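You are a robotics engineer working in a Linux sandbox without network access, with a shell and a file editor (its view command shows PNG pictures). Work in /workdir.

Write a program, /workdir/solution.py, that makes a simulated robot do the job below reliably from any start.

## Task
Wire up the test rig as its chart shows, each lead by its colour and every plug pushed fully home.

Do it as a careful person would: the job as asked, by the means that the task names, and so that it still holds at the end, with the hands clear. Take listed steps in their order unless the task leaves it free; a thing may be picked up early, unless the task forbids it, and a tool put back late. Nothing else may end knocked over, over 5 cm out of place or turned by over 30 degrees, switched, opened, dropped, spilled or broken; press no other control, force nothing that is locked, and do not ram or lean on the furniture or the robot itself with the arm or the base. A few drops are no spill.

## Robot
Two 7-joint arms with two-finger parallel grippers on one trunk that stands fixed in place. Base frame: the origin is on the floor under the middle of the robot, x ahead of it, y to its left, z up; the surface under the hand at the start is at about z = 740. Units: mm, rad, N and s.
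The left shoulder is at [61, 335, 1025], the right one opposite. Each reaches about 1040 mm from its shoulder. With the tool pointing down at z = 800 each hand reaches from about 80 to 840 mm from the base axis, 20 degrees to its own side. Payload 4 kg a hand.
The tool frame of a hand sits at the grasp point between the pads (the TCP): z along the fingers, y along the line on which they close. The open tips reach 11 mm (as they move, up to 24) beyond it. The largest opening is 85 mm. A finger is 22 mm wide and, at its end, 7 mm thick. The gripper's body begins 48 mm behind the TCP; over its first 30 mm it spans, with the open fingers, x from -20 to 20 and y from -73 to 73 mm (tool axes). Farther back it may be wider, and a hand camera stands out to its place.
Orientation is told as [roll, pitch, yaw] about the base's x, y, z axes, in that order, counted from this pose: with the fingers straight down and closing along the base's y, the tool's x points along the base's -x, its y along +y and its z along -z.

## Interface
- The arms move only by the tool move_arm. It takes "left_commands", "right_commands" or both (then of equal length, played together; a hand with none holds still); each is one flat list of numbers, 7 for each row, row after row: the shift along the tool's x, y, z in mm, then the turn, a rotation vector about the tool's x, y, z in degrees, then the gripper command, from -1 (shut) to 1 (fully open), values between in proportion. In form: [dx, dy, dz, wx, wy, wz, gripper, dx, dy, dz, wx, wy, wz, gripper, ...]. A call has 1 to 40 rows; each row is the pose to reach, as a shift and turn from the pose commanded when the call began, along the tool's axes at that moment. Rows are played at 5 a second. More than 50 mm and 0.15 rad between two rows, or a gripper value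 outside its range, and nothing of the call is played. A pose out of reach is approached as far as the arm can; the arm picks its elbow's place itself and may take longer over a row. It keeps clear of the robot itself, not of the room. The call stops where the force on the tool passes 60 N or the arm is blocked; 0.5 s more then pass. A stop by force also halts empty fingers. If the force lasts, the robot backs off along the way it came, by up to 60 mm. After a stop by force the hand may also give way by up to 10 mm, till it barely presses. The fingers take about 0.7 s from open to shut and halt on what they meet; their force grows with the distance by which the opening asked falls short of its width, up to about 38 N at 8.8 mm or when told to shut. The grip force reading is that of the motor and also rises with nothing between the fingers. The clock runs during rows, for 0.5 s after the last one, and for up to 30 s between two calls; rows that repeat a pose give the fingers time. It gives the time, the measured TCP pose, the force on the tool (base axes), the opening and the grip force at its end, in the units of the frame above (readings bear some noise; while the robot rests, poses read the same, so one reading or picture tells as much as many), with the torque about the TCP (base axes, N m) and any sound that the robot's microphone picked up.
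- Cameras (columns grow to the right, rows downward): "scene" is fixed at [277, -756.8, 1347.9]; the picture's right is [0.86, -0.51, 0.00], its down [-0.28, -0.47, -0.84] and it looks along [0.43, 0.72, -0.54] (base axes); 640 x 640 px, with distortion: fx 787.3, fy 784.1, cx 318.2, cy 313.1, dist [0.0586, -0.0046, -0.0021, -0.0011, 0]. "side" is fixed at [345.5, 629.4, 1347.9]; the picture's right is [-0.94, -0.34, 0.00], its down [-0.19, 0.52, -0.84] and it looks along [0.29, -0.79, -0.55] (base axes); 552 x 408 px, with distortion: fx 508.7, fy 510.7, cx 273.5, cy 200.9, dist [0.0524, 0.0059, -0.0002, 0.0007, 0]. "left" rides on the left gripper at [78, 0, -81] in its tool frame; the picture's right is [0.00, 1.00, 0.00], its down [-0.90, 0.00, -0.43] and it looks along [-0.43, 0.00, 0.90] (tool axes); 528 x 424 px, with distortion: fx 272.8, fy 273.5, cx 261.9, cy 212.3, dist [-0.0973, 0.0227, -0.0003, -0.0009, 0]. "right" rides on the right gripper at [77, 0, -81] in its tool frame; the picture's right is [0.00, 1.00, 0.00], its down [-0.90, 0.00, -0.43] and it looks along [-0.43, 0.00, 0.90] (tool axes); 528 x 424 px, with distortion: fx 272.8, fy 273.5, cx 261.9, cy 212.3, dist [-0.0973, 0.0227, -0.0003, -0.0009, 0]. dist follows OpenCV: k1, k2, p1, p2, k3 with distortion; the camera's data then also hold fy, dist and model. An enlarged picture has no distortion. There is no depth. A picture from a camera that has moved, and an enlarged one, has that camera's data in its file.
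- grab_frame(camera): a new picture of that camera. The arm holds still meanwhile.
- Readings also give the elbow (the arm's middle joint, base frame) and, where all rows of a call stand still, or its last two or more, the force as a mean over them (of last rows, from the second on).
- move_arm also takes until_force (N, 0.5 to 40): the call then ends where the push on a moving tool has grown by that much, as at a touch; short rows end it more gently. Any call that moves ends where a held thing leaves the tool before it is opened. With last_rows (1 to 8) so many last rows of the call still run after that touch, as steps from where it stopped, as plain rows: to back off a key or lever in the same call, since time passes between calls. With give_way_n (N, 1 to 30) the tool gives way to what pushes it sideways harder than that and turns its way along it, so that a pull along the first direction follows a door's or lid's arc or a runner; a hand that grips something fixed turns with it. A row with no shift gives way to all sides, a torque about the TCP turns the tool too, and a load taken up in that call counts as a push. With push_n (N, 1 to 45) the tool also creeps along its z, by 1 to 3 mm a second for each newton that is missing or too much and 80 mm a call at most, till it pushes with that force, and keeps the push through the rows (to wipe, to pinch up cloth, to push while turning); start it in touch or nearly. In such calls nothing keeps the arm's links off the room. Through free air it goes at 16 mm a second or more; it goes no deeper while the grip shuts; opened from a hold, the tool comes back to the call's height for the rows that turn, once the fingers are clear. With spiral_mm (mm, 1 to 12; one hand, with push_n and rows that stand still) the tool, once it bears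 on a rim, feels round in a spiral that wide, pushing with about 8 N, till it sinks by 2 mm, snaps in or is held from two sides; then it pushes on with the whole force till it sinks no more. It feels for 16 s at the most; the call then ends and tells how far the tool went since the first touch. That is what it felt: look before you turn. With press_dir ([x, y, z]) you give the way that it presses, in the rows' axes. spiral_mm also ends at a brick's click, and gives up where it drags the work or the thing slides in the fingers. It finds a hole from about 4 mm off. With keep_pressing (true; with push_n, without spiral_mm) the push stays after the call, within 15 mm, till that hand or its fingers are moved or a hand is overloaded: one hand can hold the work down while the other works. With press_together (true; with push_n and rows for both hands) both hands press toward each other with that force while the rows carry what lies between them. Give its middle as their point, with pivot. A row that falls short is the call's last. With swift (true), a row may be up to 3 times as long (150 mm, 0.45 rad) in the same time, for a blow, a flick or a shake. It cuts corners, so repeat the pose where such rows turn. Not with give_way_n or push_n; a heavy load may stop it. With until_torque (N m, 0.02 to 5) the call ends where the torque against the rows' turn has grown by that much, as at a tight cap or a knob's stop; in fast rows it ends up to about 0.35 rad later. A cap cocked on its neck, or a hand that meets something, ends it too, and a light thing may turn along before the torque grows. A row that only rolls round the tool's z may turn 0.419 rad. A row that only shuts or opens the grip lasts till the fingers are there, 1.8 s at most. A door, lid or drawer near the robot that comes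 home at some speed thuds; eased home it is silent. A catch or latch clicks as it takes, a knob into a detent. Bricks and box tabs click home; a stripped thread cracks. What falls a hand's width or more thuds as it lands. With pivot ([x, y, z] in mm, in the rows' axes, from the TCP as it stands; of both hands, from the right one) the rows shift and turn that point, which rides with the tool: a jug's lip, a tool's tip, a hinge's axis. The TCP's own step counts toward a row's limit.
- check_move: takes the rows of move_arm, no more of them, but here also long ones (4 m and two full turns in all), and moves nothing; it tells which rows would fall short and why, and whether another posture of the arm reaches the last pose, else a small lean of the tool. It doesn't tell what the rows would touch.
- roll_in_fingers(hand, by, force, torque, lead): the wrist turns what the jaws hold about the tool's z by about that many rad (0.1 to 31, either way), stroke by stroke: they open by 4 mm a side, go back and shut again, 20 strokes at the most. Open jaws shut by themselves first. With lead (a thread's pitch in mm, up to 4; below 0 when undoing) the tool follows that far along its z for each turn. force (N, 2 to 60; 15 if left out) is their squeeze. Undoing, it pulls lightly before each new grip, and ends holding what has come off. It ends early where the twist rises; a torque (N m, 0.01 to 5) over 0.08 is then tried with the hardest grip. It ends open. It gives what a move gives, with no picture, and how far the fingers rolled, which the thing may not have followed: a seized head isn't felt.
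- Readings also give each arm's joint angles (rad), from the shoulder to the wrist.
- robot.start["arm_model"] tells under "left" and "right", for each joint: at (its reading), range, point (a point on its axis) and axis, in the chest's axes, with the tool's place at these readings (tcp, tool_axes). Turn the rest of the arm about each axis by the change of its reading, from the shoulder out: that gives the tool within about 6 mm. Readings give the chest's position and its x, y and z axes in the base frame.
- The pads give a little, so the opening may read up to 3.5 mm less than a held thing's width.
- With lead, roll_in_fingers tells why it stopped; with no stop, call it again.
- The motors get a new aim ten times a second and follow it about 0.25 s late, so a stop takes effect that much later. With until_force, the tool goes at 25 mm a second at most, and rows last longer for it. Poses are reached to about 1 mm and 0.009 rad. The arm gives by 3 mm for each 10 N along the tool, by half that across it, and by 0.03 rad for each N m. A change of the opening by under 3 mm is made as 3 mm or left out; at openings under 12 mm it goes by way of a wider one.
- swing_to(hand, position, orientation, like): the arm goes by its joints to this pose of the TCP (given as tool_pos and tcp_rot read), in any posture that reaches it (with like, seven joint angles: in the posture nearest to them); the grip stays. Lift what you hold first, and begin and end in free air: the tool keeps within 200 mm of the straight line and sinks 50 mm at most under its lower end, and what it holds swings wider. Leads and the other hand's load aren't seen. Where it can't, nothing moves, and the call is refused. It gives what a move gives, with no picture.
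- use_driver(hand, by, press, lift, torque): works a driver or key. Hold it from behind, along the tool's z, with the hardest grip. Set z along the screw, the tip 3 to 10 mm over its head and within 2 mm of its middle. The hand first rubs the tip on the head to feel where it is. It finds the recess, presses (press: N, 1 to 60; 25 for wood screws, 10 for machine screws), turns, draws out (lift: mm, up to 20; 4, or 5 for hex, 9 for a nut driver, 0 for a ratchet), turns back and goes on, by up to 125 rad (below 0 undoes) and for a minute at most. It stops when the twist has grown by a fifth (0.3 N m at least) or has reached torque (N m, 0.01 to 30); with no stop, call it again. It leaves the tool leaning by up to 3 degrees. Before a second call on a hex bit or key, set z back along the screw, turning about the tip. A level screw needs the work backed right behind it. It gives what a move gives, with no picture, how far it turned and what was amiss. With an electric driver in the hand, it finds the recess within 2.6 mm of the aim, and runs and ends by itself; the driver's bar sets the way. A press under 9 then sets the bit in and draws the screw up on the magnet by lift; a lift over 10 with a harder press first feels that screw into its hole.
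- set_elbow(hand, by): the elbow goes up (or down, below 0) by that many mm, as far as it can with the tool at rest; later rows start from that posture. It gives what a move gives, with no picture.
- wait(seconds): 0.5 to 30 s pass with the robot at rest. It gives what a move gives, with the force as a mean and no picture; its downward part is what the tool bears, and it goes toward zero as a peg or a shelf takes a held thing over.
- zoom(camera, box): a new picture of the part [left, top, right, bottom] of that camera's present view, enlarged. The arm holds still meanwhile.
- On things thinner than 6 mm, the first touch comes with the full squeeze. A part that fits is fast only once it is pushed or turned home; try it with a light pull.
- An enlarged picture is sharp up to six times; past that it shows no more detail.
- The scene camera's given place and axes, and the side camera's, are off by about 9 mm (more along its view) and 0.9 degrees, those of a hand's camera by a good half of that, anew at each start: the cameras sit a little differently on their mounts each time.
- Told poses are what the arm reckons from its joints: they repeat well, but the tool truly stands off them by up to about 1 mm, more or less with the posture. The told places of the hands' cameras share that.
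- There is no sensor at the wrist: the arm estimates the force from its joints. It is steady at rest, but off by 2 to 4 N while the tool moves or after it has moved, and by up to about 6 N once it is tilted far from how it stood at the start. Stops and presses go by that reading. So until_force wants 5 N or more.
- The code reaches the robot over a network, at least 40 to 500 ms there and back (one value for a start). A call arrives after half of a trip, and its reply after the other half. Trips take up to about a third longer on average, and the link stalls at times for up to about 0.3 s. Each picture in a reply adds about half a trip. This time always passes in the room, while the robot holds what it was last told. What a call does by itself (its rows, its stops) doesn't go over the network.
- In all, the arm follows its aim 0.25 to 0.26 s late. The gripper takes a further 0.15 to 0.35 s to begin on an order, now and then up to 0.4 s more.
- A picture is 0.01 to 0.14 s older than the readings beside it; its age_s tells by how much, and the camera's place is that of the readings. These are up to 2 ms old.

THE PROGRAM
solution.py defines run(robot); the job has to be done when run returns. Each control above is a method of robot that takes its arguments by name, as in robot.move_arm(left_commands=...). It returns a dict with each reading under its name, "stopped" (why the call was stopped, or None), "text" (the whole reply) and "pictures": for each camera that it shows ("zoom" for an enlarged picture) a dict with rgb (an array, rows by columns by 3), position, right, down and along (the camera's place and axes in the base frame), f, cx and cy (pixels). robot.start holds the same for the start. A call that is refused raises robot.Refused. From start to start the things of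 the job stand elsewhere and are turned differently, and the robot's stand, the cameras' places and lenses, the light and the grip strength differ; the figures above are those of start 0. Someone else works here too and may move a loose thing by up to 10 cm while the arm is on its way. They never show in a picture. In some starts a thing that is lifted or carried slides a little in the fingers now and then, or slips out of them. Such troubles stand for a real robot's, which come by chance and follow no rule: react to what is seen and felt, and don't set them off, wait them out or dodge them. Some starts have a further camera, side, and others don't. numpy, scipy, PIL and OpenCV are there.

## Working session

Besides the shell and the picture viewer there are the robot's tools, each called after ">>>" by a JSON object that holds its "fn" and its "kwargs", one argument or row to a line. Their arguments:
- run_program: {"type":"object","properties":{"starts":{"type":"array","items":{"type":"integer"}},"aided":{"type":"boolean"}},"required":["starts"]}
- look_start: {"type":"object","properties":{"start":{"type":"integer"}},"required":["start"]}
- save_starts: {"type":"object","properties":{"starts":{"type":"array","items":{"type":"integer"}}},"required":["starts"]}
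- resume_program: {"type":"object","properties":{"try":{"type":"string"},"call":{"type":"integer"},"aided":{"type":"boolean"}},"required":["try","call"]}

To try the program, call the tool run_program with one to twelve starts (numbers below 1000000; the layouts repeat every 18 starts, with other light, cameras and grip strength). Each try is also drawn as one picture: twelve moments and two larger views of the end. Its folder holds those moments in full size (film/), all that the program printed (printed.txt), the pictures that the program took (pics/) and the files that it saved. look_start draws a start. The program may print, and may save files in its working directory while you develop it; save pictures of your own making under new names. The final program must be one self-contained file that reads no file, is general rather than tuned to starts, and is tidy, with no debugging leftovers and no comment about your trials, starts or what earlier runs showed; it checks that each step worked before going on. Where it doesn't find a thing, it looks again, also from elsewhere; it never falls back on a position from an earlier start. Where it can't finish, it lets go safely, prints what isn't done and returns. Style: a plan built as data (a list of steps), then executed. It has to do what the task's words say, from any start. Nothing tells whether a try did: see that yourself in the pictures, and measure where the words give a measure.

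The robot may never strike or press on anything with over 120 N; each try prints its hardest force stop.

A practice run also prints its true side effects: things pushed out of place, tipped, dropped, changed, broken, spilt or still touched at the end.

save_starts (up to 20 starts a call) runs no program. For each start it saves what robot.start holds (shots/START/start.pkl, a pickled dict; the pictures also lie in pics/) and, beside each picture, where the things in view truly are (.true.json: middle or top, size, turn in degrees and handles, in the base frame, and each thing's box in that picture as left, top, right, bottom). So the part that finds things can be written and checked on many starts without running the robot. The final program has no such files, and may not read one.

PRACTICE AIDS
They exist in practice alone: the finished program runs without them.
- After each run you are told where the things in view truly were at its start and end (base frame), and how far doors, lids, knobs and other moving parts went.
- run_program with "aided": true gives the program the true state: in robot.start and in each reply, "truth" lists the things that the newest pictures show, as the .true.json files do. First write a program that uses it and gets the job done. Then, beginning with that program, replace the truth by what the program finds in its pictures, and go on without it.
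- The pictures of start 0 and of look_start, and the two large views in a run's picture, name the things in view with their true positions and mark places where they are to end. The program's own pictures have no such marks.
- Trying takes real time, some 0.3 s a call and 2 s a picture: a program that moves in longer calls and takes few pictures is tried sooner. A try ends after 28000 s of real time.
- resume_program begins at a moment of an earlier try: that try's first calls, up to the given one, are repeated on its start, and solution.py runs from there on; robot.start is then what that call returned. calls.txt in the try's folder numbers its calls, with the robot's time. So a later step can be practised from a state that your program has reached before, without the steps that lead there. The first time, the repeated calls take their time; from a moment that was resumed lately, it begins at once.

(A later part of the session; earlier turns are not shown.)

```bash
cd /workdir && cat src/b_rig.py src/c_chart.py src/d_lead.py
```

```text
# --------------------------------------------------------------------------
# Finding the rig
# --------------------------------------------------------------------------

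RING_PITCH = 0.2  # mm for a pixel of a socket's plan view


def board_outline(views):
    """A rough pose of the rig from the wood that the views show together, or None."""
    pitch = 2.0
    plane = grid(np.arange(300, 1000, pitch), np.arange(-480, 480, pitch), [TABLE_Z + RIG_HEIGHT + BOARD_Z])[:, :, 0]
    wood = np.max([view.read(view.likeness(WOOD), plane) for view in views], axis=0) > 0.5
    wood = cv2.morphologyEx(wood.astype(np.uint8), cv2.MORPH_OPEN, disc(2))
    count, labels = cv2.connectedComponents(cv2.morphologyEx(wood, cv2.MORPH_CLOSE, disc(5)))
    size = np.array([np.ptp(BOARD_X), np.ptp(BOARD_Y)])
    found = []
    for label in range(1, count):
        points = plane[labels == label][:, :2]
        if len(points) * pitch ** 2 < 0.2 * size.prod():
            continue
        middle, sides, angle = cv2.minAreaRect(points.astype(np.float32))
        if sides[0] > sides[1]:
            sides, angle = sides[::-1], angle + 90
        found.append((np.abs(sides - size).max(), middle, wrap(angle, 180)))
    if not found or min(found)[0] > 45:
        return None
    _, middle, yaw = min(found)
    board = pose(turn("z", yaw), [*middle, TABLE_Z + RIG_HEIGHT])
    return board @ pose(None, [-np.mean(BOARD_X), -np.mean(BOARD_Y), 0])


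def find_board(views):
    """A rough pose of the rig, or None. Where the cameras disagree, it is midway between what each shows."""
    for groups in ([views], [[view] for view in views]):
        rigs = [rig for rig in map(board_outline, groups) if rig is not None]
        if rigs:
            return between(rigs[0], rigs[-1], 0.5)
    return None


def fine_detail(plan):
    return np.clip(plan - cv2.GaussianBlur(plan, (0, 0), 1.0 / RING_PITCH), -0.15, 0.15)


def ring_template(slot, inside):
    x, y = np.moveaxis(grid(*[np.arange(-40, 41) * RING_PITCH] * 2), -1, 0)
    outside = np.maximum(np.abs(x) - 2.3, np.abs(y) - 5.0) if slot else np.hypot(x, y) - 3.4
    rim = np.exp(-0.5 * (outside / 0.4) ** 2)
    template = fine_detail(0.5 * (rim + inside * (1 - rim) * (outside < 0)).astype(np.float32))
    return template[22:-22, 8:-8] if slot else template[16:-16, 16:-16]


def ring_match(view, rig, name, shifts):
    """How well a socket's light rim fits at each shift of a grid. Seen from low down, its inside gleams."""
    templates = [ring_template(name in SLOTS, inside) for inside in (0.0, 0.7)]
    spans = [(np.arange(n + len(shifts) - 1) - (n + len(shifts) - 2) / 2) * RING_PITCH for n in templates[0].shape]
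    plane = carry(rig, grid(*spans, [0])[:, :, 0] + SOCKETS[name])
    patch = fine_detail(np.log(view.read(view.hsv()[..., 2], plane) + 0.03))
    return np.max([cv2.matchTemplate(patch, template, cv2.TM_CCOEFF_NORMED) for template in templates], axis=0)


def peak(scores):
    """The place of the greatest score, in fractions of a cell."""
    cell = np.array(np.unravel_index(scores.argmax(), scores.shape))
    weights = np.maximum(scores - 0.9 * scores.max(), 0)
    cells = grid(*[np.arange(n) for n in scores.shape])
    weights = weights * (np.linalg.norm(cells - cell, axis=-1) < 6)
    return (cells * weights[..., None]).sum((0, 1)) / weights.sum() if weights.any() else cell


def find_rings(view, rig, reach, names=SOCKETS, least=0.68):
    """The pixels of the sockets' middles, by name; they are sought within reach across the line of sight."""
    names = [name for name in names if view.holds(view.project(carry(rig, SOCKETS[name])), 12)]
    if not names:
        return {}
    sight = unit(carry(inverse(rig), view.eye) - np.mean([SOCKETS[name] for name in names], axis=0))
    half = round(min(reach / max(sight[2], 0.1), reach + 8) / RING_PITCH)
    shifts = grid(*[np.arange(-half, half + 1) * RING_PITCH] * 2, [0])[:, :, 0]
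    allowed = np.linalg.norm(np.cross(shifts, sight), axis=-1) < reach
    matches = {name: np.maximum(ring_match(view, rig, name, shifts), 0) * allowed for name in names}
    together = sum(cv2.dilate(match ** 2, disc(2.0 / RING_PITCH)) for match in matches.values())
    common = shifts[np.unravel_index(cv2.blur(together, (9, 9)).argmax(), together.shape)]
    near = np.linalg.norm(shifts - common, axis=-1) < 4.0
    return {name: view.project(carry(rig, SOCKETS[name] + np.r_[(peak(match * near) - half) * RING_PITCH, 0]))
            for name, match in matches.items() if (match * near).max() > least}


def adjust(views, sightings, rig, calibrate):
    """Fit the rig's pose, and if asked both cameras' seats, to the sockets seen.

    Returns the rig, the seats and each sighting's miss in mm.
    """
    def unpack(x):
        seats = {hand: pose(spin(x[6 * k + 3:6 * k + 6] / 100), x[6 * k:6 * k + 3]) for k, hand in enumerate(HANDS)}
        return rig @ pose(turn("z", x[15]), x[12:15]), seats if calibrate else {v.hand: v.camera.seat for v in views}

    def misses(x):
        moved, seats = unpack(x)
        parts = []
        for view, rings in zip(views, sightings):
            if rings:
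                points = carry(moved, [SOCKETS[name] for name in rings])
                parts.append((view.project(points, seats[view.hand]) - list(rings.values())) / view.scale(points[0]))
        return np.vstack(parts)

    spread = np.array([5, 5, 5, 0.8, 0.8, 0.8] * 2 + [50, 50, 5, 20])
    x = np.zeros(16)
    for tolerance in (3.0, 0.3):
        x = least_squares(lambda x: np.r_[misses(x).ravel() / tolerance, x / spread], x, loss="soft_l1").x
    return (*unpack(x), np.linalg.norm(misses(x), axis=1))


def fit_rig(views, rig, doubt, names, calibrate):
    """The rig's exact pose, from a rough one and these sockets. If asked, sets the cameras' seats on the way."""
    for reach in (doubt, 6.0, 3.0):
        sightings = [find_rings(view, rig, reach, names) for view in views]
        good = Counter(view.hand for view, rings in zip(views, sightings) if len(rings) >= min(len(names), 3))
        if (min if calibrate else max)(good[hand] for hand in HANDS) < 2:
            raise Trouble("the cameras see too few sockets")
        rig, seats, misses = adjust(views, sightings, rig, calibrate)
        for view in views:
            view.camera.seat = seats[view.hand]
    if np.median(misses) > 1.1 or len(misses) < 0.3 * len(names) * len(views):
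        raise Trouble("the sockets seen do not fit the rig")
    return rig


# --------------------------------------------------------------------------
# Reading the chart
# --------------------------------------------------------------------------

# Places on the chart's face: to the left from its middle, and up from its foot.
CHART_DOTS = {
    "motor A": (-131, 210), "motor B": (-131, 178), "motor C": (-131, 146),
    "controller A": (-29, 210), "controller B": (-29, 178), "controller C": (-29, 146),
    "controller RX": (34, 153), "receiver CH2": (111, 139), "receiver CH1": (145, 139),
    "servo IN": (162, 224),
}
CHART_KEYS = [(180, 66), (181, 45), (181, 24), (-14, 66), (-14, 45)]
CHART_CORNERS = [(-210, 0), (210, 0), (210, 300), (-210, 300)]
CHART_SLOPE = np.radians(62)


def on_chart(places):
    """Places of the face in the chart's frame, which lies mid-way along its foot."""
    left, up = np.moveaxis(np.array(places, float), -1, 0)
    return np.stack([up * np.cos(CHART_SLOPE), left, up * np.sin(CHART_SLOPE)], -1)


def ink(view):
    """Small coloured marks, without the broad coloured areas."""
    colourful = np.minimum(view.hsv()[..., 1], 0.6) * ramp(view.hsv()[..., 2], 0.3, 0.1)
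    size = view.focal[0] / 400
    return cv2.GaussianBlur(cv2.morphologyEx(colourful, cv2.MORPH_TOPHAT, disc(14 * size)), (0, 0), 2 * size)


def find_chart(views, rig):
    marks = on_chart(list(CHART_DOTS.values()) + CHART_KEYS)
    inks = [ink(view) for view in views]
    middle, yaw = carry(rig, [180, 20, -RIG_HEIGHT]), heading(rig[:3, 0])
    for reach, step, swing, notch in ((240, 5, 30, 2), (10, 1, 3, 0.5)):
        feet = middle + grid(np.arange(-reach / 2, reach / 2 + 1, step), np.arange(-reach, reach + 1, step), [0])
        feet, choices = feet.reshape(-1, 3), []
        for angle in yaw + np.arange(-swing, swing + notch, notch):
            points = feet[:, None] + marks @ turn("z", angle).T
            scores = np.sqrt(sum(view.read(image, points) for view, image in zip(views, inks))).sum(1)
            choices.append((scores.max(), angle, scores.argmax()))
        _, yaw, best = max(choices)
        middle = feet[best]
    return pose(turn("z", yaw), middle)


def read_chart(views, chart):
    """The two sockets of each colour, by the colours of the chart's dots."""
    wiring = {colour: [] for colour in COLOURS}
    patch = grid(*[np.arange(-4, 5)] * 2).reshape(-1, 2)
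    for name, place in CHART_DOTS.items():
        points = carry(chart, on_chart(patch + place))
        votes = {colour: sum(view.read(view.likeness((hue, 1.3 * spread, 0.25)), points).mean() for view in views)
                 for colour, (hue, spread, _) in COLOURS.items()}
        if max(votes.values()) < 0.25:
            raise Trouble("the chart's dot for %s can't be made out" % name)
        wiring[max(votes, key=votes.get)].append(name)
    if any(len(ends) != 2 or (ends[0] in SLOTS) != (ends[1] in SLOTS) for ends in wiring.values()):
        raise Trouble("the chart's colours do not pair up")
    return wiring


# --------------------------------------------------------------------------
# Finding a lead that lies on the table
# --------------------------------------------------------------------------

LEAD_LENGTH = 268.0  # of its coloured part
CORD_Z = TABLE_Z + 2.0


def box(xs, ys, zs):
    return grid(xs, ys, zs).reshape(-1, 3)


HOUSINGS = {
    "motor": box((-58, 52), (-120, -59), (BOARD_Z, 31)),
    "controller": box((-42, 42), (-14, 68), (BOARD_Z, 7)),
    "receiver": box((-66, -22), (104, 169), (BOARD_Z, -15)),
    "servo": box((22, 54), (110, 182), (BOARD_Z, 22)),
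}


def on_board(rig, points):
    x, y, _ = carry(inverse(rig), points).T
    return (BOARD_X[0] < x) & (x < BOARD_X[1]) & (BOARD_Y[0] < y) & (y < BOARD_Y[1])


def blank(image, view, points):
    """Clear an image where a convex thing stands in the view."""
    if ((points - view.eye) @ view.frame[:3, 2]).min() > 20:
        cv2.fillConvexPoly(image, cv2.convexHull(np.clip(view.project(points), -9999, 9999).astype(np.int32)), 0)


def cord_likeness(view, colour):
    """Likeness to a colour that also takes in cords which blur has made pale."""
    if ("cord", colour) not in view.cache:
        if "against" not in view.cache:
            ground = cv2.medianBlur(view.rgb, 2 * int(view.focal[0] / 22) + 1).astype(np.float32) + 1
            smooth = cv2.GaussianBlur(view.rgb.astype(np.float32), (0, 0), 0.8) + 1
            tint = cv2.cvtColor(ground / view.camera.white, cv2.COLOR_RGB2HSV)
            pale = (tint[..., 1] < 0.25) & (tint[..., 2] > 0.35)
            view.cache["against"] = cv2.split(cv2.cvtColor(smooth / ground, cv2.COLOR_RGB2HSV)), pale
        (h, s, v), pale = view.cache["against"]
        hue, spread, least = COLOURS[colour]
        faint = (np.abs(wrap(h - hue)) < 1.4 * spread) * ramp(s, 0.5 * least, 0.07) * (v > 0.4) * pale
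        view.cache["cord", colour] = np.maximum(faint, view.likeness(COLOURS[colour])).astype(np.float32)
    return view.cache["cord", colour].copy()


def longest_path(mask, strength):
    """The cells along the middle of a thin shape, from end to end."""
    cells = np.argwhere(mask)
    pairs = cKDTree(cells).query_pairs(1.5, output_type="ndarray")
    steps = np.linalg.norm(cells[pairs[:, 0]] - cells[pairs[:, 1]], axis=1)
    toll = 1 / (0.15 + strength[mask][pairs].mean(1)) ** 2
    plain, weighted = (coo_matrix((costs, pairs.T), (len(cells),) * 2).tocsr() for costs in (steps, steps * toll))
    first = dijkstra(plain, False, 0).argmax()
    path = [dijkstra(plain, False, first).argmax()]
    before = dijkstra(weighted, False, first, return_predecessors=True)[1]
    while path[-1] != first:
        path.append(before[path[-1]])
    return cells[path]


def opened(shape, seen):
    """The shape of a lead; where its plugs touch or its ends cross, the loop is cut between them."""
    holes = np.argwhere(binary_fill_holes(shape) & ~shape)
    plugs = np.argwhere(cv2.morphologyEx(seen * shape, cv2.MORPH_OPEN, disc(3)))
    if not len(holes) or not len(plugs):
        return shape
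    start = holes[np.linalg.norm(holes - plugs.mean(0), axis=1).argmin()]
    end = start + 150 * unit(plugs.mean(0) - holes.mean(0) + 1e-6)
    parts = cv2.line(shape.astype(np.uint8), start[::-1].tolist(), end[::-1].astype(int).tolist(), 0, 2)
    _, labels, stats, _ = cv2.connectedComponentsWithStats(parts)
    return labels == 1 + stats[1:, cv2.CC_STAT_AREA].argmax()


def evenly(line):
    """A line with a point at every millimetre."""
    run = np.r_[0, np.cumsum(np.linalg.norm(np.diff(line, axis=0), axis=1))]
    return np.stack([np.interp(np.arange(0, run[-1] + 1e-6), run, column) for column in line.T], 1)


def blurred_cord(view, colour, near):
    return cv2.GaussianBlur(cord_likeness(view, colour), (0, 0), 1.2 * view.scale(near))


def cord_shift(view, colour, points):
    """The small shift that lays points of a cord onto it in a new view, or None if there is none."""
    image = blurred_cord(view, colour, points[0])
    points = points[view.holds(view.project(points), 20)]
    shifts = box(np.arange(-8, 8.1, 0.5), np.arange(-8, 8.1, 0.5), [0])
    scores = view.read(image, shifts[:, None] + points).sum(1) / max(len(points), 30)
    best = (scores - 0.004 * np.linalg.norm(shifts, axis=1)).argmax()
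    return shifts[best] if scores[best] > 0.45 else None


def true_line(line, eye, views, colour):
    """A line that was traced on the table's plane, each point raised along its ray to where other views show it."""
    heights, rays = np.arange(0.0, 90.0, 1.5), eye - line
    points = line[:, None] + rays[:, None] * (heights / rays[:, 2:])[..., None]
    costs = 0.004 * heights - sum(view.read(blurred_cord(view, colour, line[0]), points) for view in views)
    climbs, totals = 0.25 * np.abs(heights[:, None] - heights) ** 1.5, [costs[0]]
    for cost in costs[1:]:
        totals.append(cost + (totals[-1] + climbs).min(1))
    levels = [totals[-1].argmin()]
    for total in totals[-2::-1]:
        levels.append((total + climbs[levels[-1]]).argmin())
    return evenly(gaussian_filter1d(points[np.arange(len(line)), levels[::-1]], 3, 0, mode="nearest"))


class TableMap:
    """The leads' colours as seen from above, a cell for each millimetre."""

    def __init__(self, views, rig, chart, middle, reach):
        self.views, self.rig, self.chart = views, rig, chart
        spans = [np.arange(-half, half) + centre for centre, half in zip(middle, reach)]
        self.plane = grid(*spans, [CORD_Z])[:, :, 0]
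        self.pixels = [view.project(self.plane) for view in views]

    def colour(self, colour):
        layers = []
        for view, pixels in zip(self.views, self.pixels):
            image = cord_likeness(view, colour)
            blank(image, view, carry(self.chart, on_chart(CHART_CORNERS)))
            if colour in ("blue", "purple"):
                blank(image, view, carry(self.rig, HOUSINGS["receiver"]))
            if colour == "blue":
                blank(image, view, carry(self.rig, HOUSINGS["motor"]))
            layers.append(sample(image, pixels))
        return np.max(layers, axis=0)

    def hints(self, colour):
        """Places where plugs and cord of this colour gather, the likeliest first."""
        strength = self.colour(colour)
        strength = np.maximum(strength - cv2.dilate(cv2.morphologyEx(strength, cv2.MORPH_OPEN, disc(9)), disc(5)), 0)
        strength = cv2.morphologyEx(strength, cv2.MORPH_OPEN, disc(1)) ** 2
        mass, places = cv2.blur(strength, (120, 120)) * 120 ** 2, []
        while mass.max() > 60 and len(places) < 3:
            cell = np.unravel_index(mass.argmax(), mass.shape)
            near = np.linalg.norm(self.plane - self.plane[cell], axis=-1)
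            weights = strength * (near < 90)
            places.append((self.plane * weights[..., None]).sum((0, 1)) / weights.sum())
            mass[near < 150] = 0
        return places

    def trace(self, colour):
        """The line of the thin shape of this colour that is most like a lead, or None."""
        strength = self.colour(colour)
        seen = (strength > 0.5).astype(np.uint8)
        _, labels, stats, _ = cv2.connectedComponentsWithStats(seen)
        seen = seen * (stats[labels, cv2.CC_STAT_AREA] >= 14).astype(np.uint8)
        _, labels, stats, _ = cv2.connectedComponentsWithStats(cv2.dilate(seen, disc(6)))
        strength, lines = cv2.GaussianBlur(strength, (0, 0), 2.0), []
        for label in 1 + np.argsort(-stats[1:, cv2.CC_STAT_AREA])[:6]:
            shape = opened(labels == label, seen)
            line = evenly(gaussian_filter1d(self.plane[tuple(longest_path(shape, strength).T)], 3, 0, mode="nearest"))
            if len(line) > 50 and 1.0 < seen[shape].sum() / len(line) < 11.0:
                lines.append(line[6:-6])
        return min(lines, key=lambda line: abs(len(line) - LEAD_LENGTH), default=None)

    def clear_spots(self, wanted):
        """Places near a wanted one, first those with the most bare table around them, above all to the sides."""
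        bare = np.max([sample(ramp(-view.hsv()[..., 1], -0.25, 0.05) * ramp(view.hsv()[..., 2], 0.45, 0.1), pixels)
                       for view, pixels in zip(self.views, self.pixels)], axis=0) > 0.5
        bare &= np.max([self.colour(colour) for colour in COLOURS], axis=0) < 0.5
        room = np.minimum(distance_transform_edt(bare, sampling=(1.5, 0.8)), 100)[::8, ::8].ravel()
        places = self.plane[::8, ::8].reshape(-1, 3)
        return places[np.argsort(0.25 * np.linalg.norm((places - wanted) * [2, 1, 0], axis=-1) - room)]

    def lies_over(self, colour, line):
        """Whether a cord of this colour crosses a line on top."""
        return any((view.read(view.likeness(COLOURS[colour]), line) > 0.5).sum() > 2 for view in self.views)

    def points(self, colour):
        seen = (self.colour(colour) > 0.5).astype(np.uint8)
        return self.plane[cv2.morphologyEx(seen, cv2.MORPH_OPEN, np.ones((2, 2))) > 0][::3]
```

```bash
cd /workdir && cat src/e_plug.py src/f_poses.py
```

```text
# --------------------------------------------------------------------------
# Finding and measuring a plug
# --------------------------------------------------------------------------

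def solid(halves, corner, low, high, chamfer):
    """Corner points of a bar with a rounded outline and chamfered ends."""
    angles = np.radians(np.arange(5, 360, 10))
    ring = np.c_[np.cos(angles), np.sin(angles)]
    core = np.sign(ring) * np.subtract(halves, corner)
    levels = ((chamfer, low), (0, low + chamfer), (0, high - chamfer), (chamfer, high))
    return np.vstack([np.c_[core + ring * (corner - cut), np.full(len(ring), z)] for cut, z in levels])


class Kind:
    """A kind of plug. Its frame lies in the body's front, z toward the cord, y across the width."""

    def __init__(self, flat, halves, corner, length, nose_halves, nose, cord, pinched):
        self.flat, self.width, self.length, self.nose, self.cord = flat, 2 * halves[1], length, nose, cord
        self.halves, self.pinched = halves, pinched
        self.tip = np.array([0.0, 0.0, -nose])
        self.body = solid(halves, corner, 0.0, length, 0.5)
        self.pin = solid(nose_halves, min(nose_halves), -nose, 0.5, 0.3)


ROUND = Kind(False, (5.15, 5.15), 5.15, 23.5, (2.4, 2.4), 13.0, 2.5, 3.5)
FLAT = Kind(True, (3.5, 5.5), 0.8, 19.8, (1.5, 4.0), 8.5, 1.5, 1.0)


def upright(yaw, axis=UP):
    """A plug's rotation: z along an axis, x as near to a heading as that allows."""
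    y = unit(np.cross(axis, turn("z", yaw)[:, 0]))
    return np.stack([np.cross(y, unit(axis)), y, unit(axis)], 1)


def hidden(view, points, margin=0.8):
    """Which points a finger of either hand hides."""
    result = np.zeros(points.shape[:-1], bool)
    for hand, tool in view.tools.items():
        gap, back = view.widths[hand] / 2, inverse(tool)
        eye = carry(back, view.eye)
        rays = carry(back, points) - eye + 1e-9
        for low, high in (((-11, gap, -48), (11, gap + 7.5, 24)), ((-8, gap + 7, -48), (8, gap + 16, 13))):
            for side in ([1, 1, 1], [1, -1, 1]):
                first = (np.subtract(low, margin) * side - eye) / rays
                second = (np.add(high, margin) * side - eye) / rays
                enter, leave = np.minimum(first, second).max(-1), np.maximum(first, second).min(-1)
                result |= (enter < leave) & (enter < 1) & (leave > 0)
    return result


def plug_scores(view, colour, kind, places, axis, half):
    """From 0 to 1, how much a view looks like a plug's body at each place."""
    middle = places.mean(0)
    sight = unit(middle - view.eye)
    across = unit(np.cross(axis, sight))
    bulge = 0.7 * half * min(abs(sight @ axis) / np.linalg.norm(np.cross(axis, sight)), 2.0)
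    image = cv2.GaussianBlur(view.likeness(COLOURS[colour]), (0, 0), 0.9 * view.scale(middle))

    def mean(sides, heights):
        spots = grid(sides, heights).reshape(-1, 2) @ np.array([across, axis])
        return view.read(image, places[:, None] + spots).mean(1)

    along = np.linspace(2.0 - bulge, kind.length - 2.0 + bulge, 4)
    inside = mean([-0.7 * half], along) * mean([0.7 * half], along)
    beside = mean([-half - 1.8, half + 1.8], along)
    ends = mean([-0.75 * half, 0.75 * half], [-2 - bulge, kind.length + 2.5 + bulge])
    return inside * (1 - 0.6 * beside) * (1 - 0.8 * ends)


def search_plugs(view, colour, kind, guess, reach):
    """Rough poses of the plugs that stand about as guessed, within reach of it across the line of sight."""
    sight = unit(guess[:3, 3] - view.eye)
    across = unit(np.cross(guess[:3, 2], sight))
    span = np.arange(-reach, reach + 1, 1.5 if reach < 80 else 2.0)
    ahead = guess[:3, 3] - view.eye + grid(span, span).reshape(-1, 2) @ np.array([across, np.cross(sight, across)])
    ahead = ahead[view.holds(view.project(view.eye + ahead))]
    choices = [(view.eye + ahead * factor, spin(np.radians(angle) * sight) @ guess[:3, 2], half)
              for factor in (0.82, 1.0, 1.2) + (1.45,) * (reach > 40)
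              for angle in (0, -14, 14) + (-32, 32, -50, 50, -68, 68) * (reach > 40) for half in set(kind.halves)]
    scores = np.array([plug_scores(view, colour, kind, *choice) for choice in choices])
    found = []
    while scores.max() > 0.3 and len(found) < 3:
        choice, best = np.unravel_index(scores.argmax(), scores.shape)
        places, axis, _ = choices[choice]
        found.append(pose(upright(heading(guess[:3, 0]), axis), places[best]))
        gaps = ahead - ahead[best]
        scores[:, (np.abs(gaps @ across) < 9) & (np.linalg.norm(gaps, axis=1) < 20)] = 0
    return found


def outline(view, plug, shape, count):
    """Points of a solid's outline in the plug's frame, their pixels and outward normals."""
    corners = view.project(carry(plug, shape))
    order = cv2.convexHull(corners.astype(np.float32), returnPoints=False)[:, 0]
    order = np.r_[order, order[0]]
    run = np.r_[0, np.cumsum(np.linalg.norm(np.diff(corners[order], axis=0), axis=1))]
    stops = np.linspace(0, run[-1], count, endpoint=False)
    points = np.stack([np.interp(stops, run, column) for column in shape[order].T], 1)
    pixels = view.project(carry(plug, points))
    normals = unit((np.roll(pixels, -1, 0) - np.roll(pixels, 1, 0))[:, ::-1] * [1, -1] + 1e-9)
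    return points, pixels, normals * np.sign(((pixels - pixels.mean(0)) * normals).sum())


def edges_near(view, likeness, pixels, normals, scale, reach):
    """The pixels where a colour ends, sought along the normals, and their worth from 0 to 1."""
    steps = np.linspace(-reach, reach, 41)

    def profile(image, shift):
        return sample(image, pixels[:, None] + normals[:, None] * ((steps + shift) * scale)[:, None])

    near, far = max(reach / 20, 1.0 / scale), max(0.5, 2.5 / scale, reach / 4)
    change = np.linalg.norm(profile(view.tone(), near) - profile(view.tone(), -near), axis=-1)
    worth = profile(likeness, -far) * (1 - 0.7 * profile(likeness, far))
    best = (np.sqrt(change) * worth * np.exp(-0.5 * (steps / reach) ** 2)).argmax(1)
    weights = (change ** 2 + 1e-9) * (np.abs(steps - steps[best, None]) <= 1.5 * near)
    offsets = scale * (weights * steps).sum(1) / weights.sum(1)
    return pixels + normals * offsets[:, None], (worth * ramp(change, 0.03, 0.02))[np.arange(len(best)), best]


def plug_edges(view, colour, kind, plug, reach):
    """For the points of a plug's outline that are in sight: the edges found, their normals and worth."""
    scale = view.scale(plug[:3, 3])
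    body, pin = outline(view, plug, kind.body, 90), outline(view, plug, kind.pin, 40)
    root = view.project(carry(plug, box([0], [0], kind.length + np.arange(0, 10))))
    off_cord = np.linalg.norm(body[1][:, None] - root, axis=-1).min(1) > (kind.cord + 1.0) * scale
    off_body = ((pin[1][:, None] - body[1]) * body[2]).sum(-1).max(1) > 1.5 * scale
    metal = 1 - ramp(view.hsv()[..., 2], 0.4, 0.1) if kind.flat else view.likeness(BRASS)
    parts = []
    for (points, pixels, normals), likeness, free in ((body, view.likeness(COLOURS[colour]), off_cord),
                                                      (pin, metal, off_body & (reach <= 2))):
        edges, worth = edges_near(view, likeness, pixels, normals, scale, reach)
        keep = free & view.holds(pixels, 3) & ~hidden(view, carry(plug, points))
        parts.append((points[keep], edges[keep], normals[keep], worth[keep]))
    return [np.concatenate(column) for column in zip(*parts)]


def fit_plug(views, colour, kind, plug, prior=None):
    """Fit a plug's pose to its outline. Returns it, and for each view how well each point in sight agrees.

    A prior gives further misses for a pose, in units of their spread.
    """
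    for reach in (4.0, 4.0, 3.0, 2.0, 1.2, 0.8):
        found = [plug_edges(view, colour, kind, plug, reach) for view in views]

        def moved(x):
            return plug @ pose(spin(x[3:] / 20), x[:3])

        def misses(choice):
            return [((view.project(carry(choice, points)) - edges) * normals).sum(1) / view.scale(plug[:3, 3])
                    for view, (points, edges, normals, _) in zip(views, found)]

        def costs(x):
            choice = moved(x)
            off = np.concatenate(misses(choice))
            off = np.concatenate([part[3] for part in found]) * off / (1 + (off / (0.2 * reach)) ** 2) ** 0.3
            return np.r_[off / 0.25, x / 12, prior(choice) if prior else []]

        plug = moved(least_squares(costs, np.zeros(6), method="lm", max_nfev=50).x)
    return plug, [ramp(part[3], 0.2, 0.1) * np.exp(-(miss / 0.3) ** 2) for miss, part in zip(misses(plug), found)]


def near_to(expected, shifts, degrees):
    """A prior: the spreads of a plug's shifts and turns from an expected pose, in that pose's axes."""
    back = inverse(expected)

    def prior(plug):
        gap = back @ plug
        return np.r_[gap[:3, 3] / shifts, np.degrees(spin_of(gap[:3, :3])) / degrees]
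    return prior


def wrong_way_round(view, colour, kind, plug):
    """Whether a view shows the cord where the plug's nose should be."""
    beyond = box([0], [0], np.arange(3, 7))
    behind, ahead = (view.read(view.likeness(COLOURS[colour]), carry(plug, points)).mean()
                     for points in (beyond + kind.length * UP, -beyond))
    return ahead - behind > 0.5


def find_plugs(view, colour, kind, guess, reach):
    """The poses of the plugs that one view shows near a guess; their size tells how far off they are."""
    starts = [rough @ pose(turn("z", twist)) for rough in search_plugs(view, colour, kind, guess, reach)
              for twist in ((-20, 20, -68, 68) if kind.flat else (0,))]
    fits = [fit_plug([view], colour, kind, start, near_to(start, 40.0, (15.0, 10.0, 20.0))) for start in starts]
    plugs, sights = [], []
    for plug, (agree,) in sorted(fits, key=lambda fit: -fit[1][0].sum()):
        sight = carry(plug, [0, 0, kind.length / 2]) - view.eye
        likely = (agree.sum() > max(45, 0.58 * len(agree)) and abs(unit(sight) @ plug[:3, 2]) < 0.93
                  and 0.6 < np.linalg.norm(plug[:3, 3] - view.eye) / np.linalg.norm(guess[:3, 3] - view.eye) < 1.42)
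        if likely and all(np.linalg.norm(np.cross(sight, other)) > 7 for other in sights):
            reverse = pose(turn("x", 180), kind.length * UP)
            plugs.append(plug @ reverse if wrong_way_round(view, colour, kind, plug) else plug)
            sights.append(unit(sight))
    return plugs


# --------------------------------------------------------------------------
# Where the hands go
# --------------------------------------------------------------------------

HUB = np.array([555.0, 0.0, 1010.0])  # where plugs pass from hand to hand, in free air
TRAVEL_Z = 960.0
OPEN, SHUT = 26.0, 0.15
STRETCH = (295.0, 700.0)
CROWDED = 60.0  # the cost of a grip whose fingers would land on another cord


def inward(hand, degrees):
    """The yaw that points a hand's fingers toward the other side."""
    return -SIDE[hand] * degrees


def rest_pose(hand):
    return pose(aim(inward(hand, 12), 22), [500, SIDE[hand] * 260, 1020])


def overview_pose(hand, shift=(0, 0, 0)):
    return pose(aim(0, 5), np.add((520, 190, 1040), shift) * [1, SIDE[hand], 1])


def raised(tool):
    return shifted(tool, UP * max(0.0, TRAVEL_Z - tool[2, 3]))


def alone_at(hand, tool):
    """Poses for both hands: one at work, the other at rest and out of its way."""
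    other = OTHER[hand]
    for out in (0, 80, 160):
        rest = shifted(rest_pose(other), [0, SIDE[other] * out, 0])
        if min(hands_gap(rest, tool), hands_gap(rest, raised(tool))) > 45:
            break
    return {hand: tool, other: rest}


def within_reach(hand, *tools):
    return all(STRETCH[0] < stretch(hand, tool) < STRETCH[1] for tool in tools)


def grip_on(kind, lean=50.0):
    """The tool's pose in a plug's frame: the pads on its body, clear of its front."""
    return tool_at(aim(0, lean), [0.5, 0.0, 6.5 if kind.flat else 7.5])


def in_front(grip, plug):
    """Where the fingers come in. A plug that sticks out sideways has a hook in its cord, which they must pass."""
    return grip @ pose(None, [18 * ramp(np.degrees(np.arccos(np.clip(plug[2, 2], -1, 1))), 42, 10), 0, 0])


def squared(held):
    """A plug's pose in the tool's frame, once the pads have centred it and set it straight."""
    axis, across = unit(held[:3, 2] * [1, 0, 1]), np.array([0.0, 1.0, 0.0])
    return pose(np.stack([np.cross(across, axis), across, axis], 1), held[:3, 3] * [1, 0, 1])


def lean_on(held):
    """The angle between the fingers and the plug that they hold."""
    return np.degrees(np.arctan2(held[2, 0], -held[2, 2]))


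def holds_well(kind, held):
    """Whether the pads have enough of a plug, and leave its front free."""
    ahead, _, height = carry(inverse(held), PAD_CORNER)
    slope = np.tan(np.radians(lean_on(held)))
    covered = kind.length - height - (ahead / slope if ahead > 0 else -ahead * slope)
    return height > 2.0 and covered > 3.8 and 20 < lean_on(held) < 62


class Room:
    """The rig, its wiring and the chart, as points that the hands keep away from."""

    def __init__(self, rig, chart, wired):
        blocks = [(BOARD_X, BOARD_Y, (BOARD_Z, BOARD_Z))] + [zip(c.min(0), c.max(0)) for c in HOUSINGS.values()]
        for names in wired:
            ends = np.array([SOCKETS[name] for name in names])
            blocks.append(zip(ends.min(0) - [15, 8, 0], ends.max(0) + [15, 8, 90]))
        points = [carry(rig, box(*[np.linspace(low, high, int((high - low) / 8) + 2) for low, high in block]))
                  for block in blocks]
        face = grid(np.arange(-210, 211, 10), np.arange(0, 301, 10)).reshape(-1, 2)
        self.points = np.vstack(points + [carry(chart, on_chart(face))])
        self.trees = {}

    def gap(self, tool, floor=0.0):
        """The room between a hand and all that is higher than a floor."""
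        floor = 4 * round(floor / 4)
        if floor not in self.trees:
            self.trees[floor] = cKDTree(self.points[self.points[:, 2] > floor])
        return (self.trees[floor].query(carry(tool, HAND_BALLS[:, :3]))[0] - HAND_BALLS[:, 3]).min()


def cord_grips(line, others, room, aside):
    """Ways to pinch a lying cord, as cost, hand, tool pose and how far that is from the cord's middle.

    Clear of all else is best, and at the bend unless a distance from the middle is asked for.
    """
    middle, grips = len(line) // 2, []
    outward = unit(2 * line[middle] - line[middle - 40] - line[middle + 40] + 1e-6)
    out = line[middle - 20:middle + 21] @ outward
    bend = middle - 20 + int(round(np.nonzero(out > out.max() - 3)[0].mean()))
    for index in range(35 + (bend - 35) % 6, len(line) - 35, 6):
        spot, along = line[index] - UP * (CORD_Z - TABLE_Z), unit(line[index + 8] - line[index - 8])
        strangers = np.vstack([others, line[:index - 35], line[index + 35:]])
        astray = abs(abs(index - middle) - aside) if aside else abs(index - bend)
        slants = [(30, 0), (15, 0)] + [(20, roll) for roll in (20, -20, 32, -32) if spot[2] > TABLE_Z + 16]
        for yaw in (heading(along), heading(-along)):
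            near = np.abs((strangers - spot) @ turn("z", yaw))
            crowded = ((near[:, 0] < 17) & (near[:, 1] < 24)).sum() > 1
            for lean, roll in slants if abs(yaw) < 125 and abs(along[2]) < 0.6 else ():
                tool = tool_at(aim(yaw, lean, roll), spot - turn("z", yaw)[:, 0])
                cost = astray + (30 - lean) / 3 + abs(roll) + max(0, abs(yaw) - 55) / 2 + CROWDED * crowded
                if room.gap(tool, spot[2] + 5) > 2:
                    grips += [(cost + max(0, inward(hand, yaw) - 45) + max(0, 60 - SIDE[hand] * spot[1]) / 8,
                               hand, tool, abs(index - middle)) for hand in HANDS if within_reach(hand, tool)]
    return sorted(grips, key=lambda grip: grip[0])


def plug_grips(hand, kind, plug, yaw, lean):
    """Tool poses that take a hanging plug from about a heading, each with a cost for how ill it fits the plug."""
    easy = pose(upright(yaw)) @ grip_on(kind, lean)
    tilt = np.cross(plug[:3, 2], UP)
    tilt = unit(tilt + 1e-9) * np.arccos(np.clip(plug[2, 2], -1, 1))
    if kind.flat:
        faces = [(plug[:3, :3] @ turn("z", side + slack), 1.2 * abs(slack))
                 for side in (0, 180) for slack in (0, -10, 10, -22, 22)]
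    else:
        faces = [(upright(yaw + inward(hand, more), plug[:3, 2]), 0.0) for more in (0, 10, 20, -12, -25, -45)]
    for face, misfit in faces:
        for righted in np.radians([0, 10, 20]):
            frame = pose(spin(tilt * min(1.0, righted / np.linalg.norm(tilt + 1e-9))) @ face, plug[:3, 3])
            for more in (0, 6, -6):
                tool = frame @ grip_on(kind, lean + more)
                awkward = 1.5 * max(0.0, angle_between(tool, easy) - 35)
                yield misfit + np.degrees(righted) + abs(more) + awkward, tool


def laying_poses(hand, spot, yaw, length):
    """An arc down to a spot on the table, wide enough that a hanging length of cord trails and does not buckle."""
    along = np.array([0, -SIDE[hand], 0])
    low = tool_at(aim(inward(hand, yaw), 15 - yaw / 6), spot - length / 2 * along + 18 * UP)
    arc = [shifted(low, length * (aside * along + height * UP))
           for aside, height in ((1.25, 1.0), (0.65, 0.76), (0.2, 0.38), (0, 0))]
    return [shifted(low, length * along + 300 * UP)] + arc


def watch_poses(hand, point, room, other):
    """Poses from which an empty hand sees a point of the rig from low down and from its own side."""
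    tools = [tool_seeing(aim(inward(hand, yaw), lean), point, distance, angle)
             for distance in (330, 290, 390) for lean, angle in ((40, 28), (30, 28)) for yaw in (38, 48, 28)]
    return [tool for tool in tools if within_reach(hand, tool) and room.gap(tool) > 20 and hands_gap(tool, other) > 25]
```

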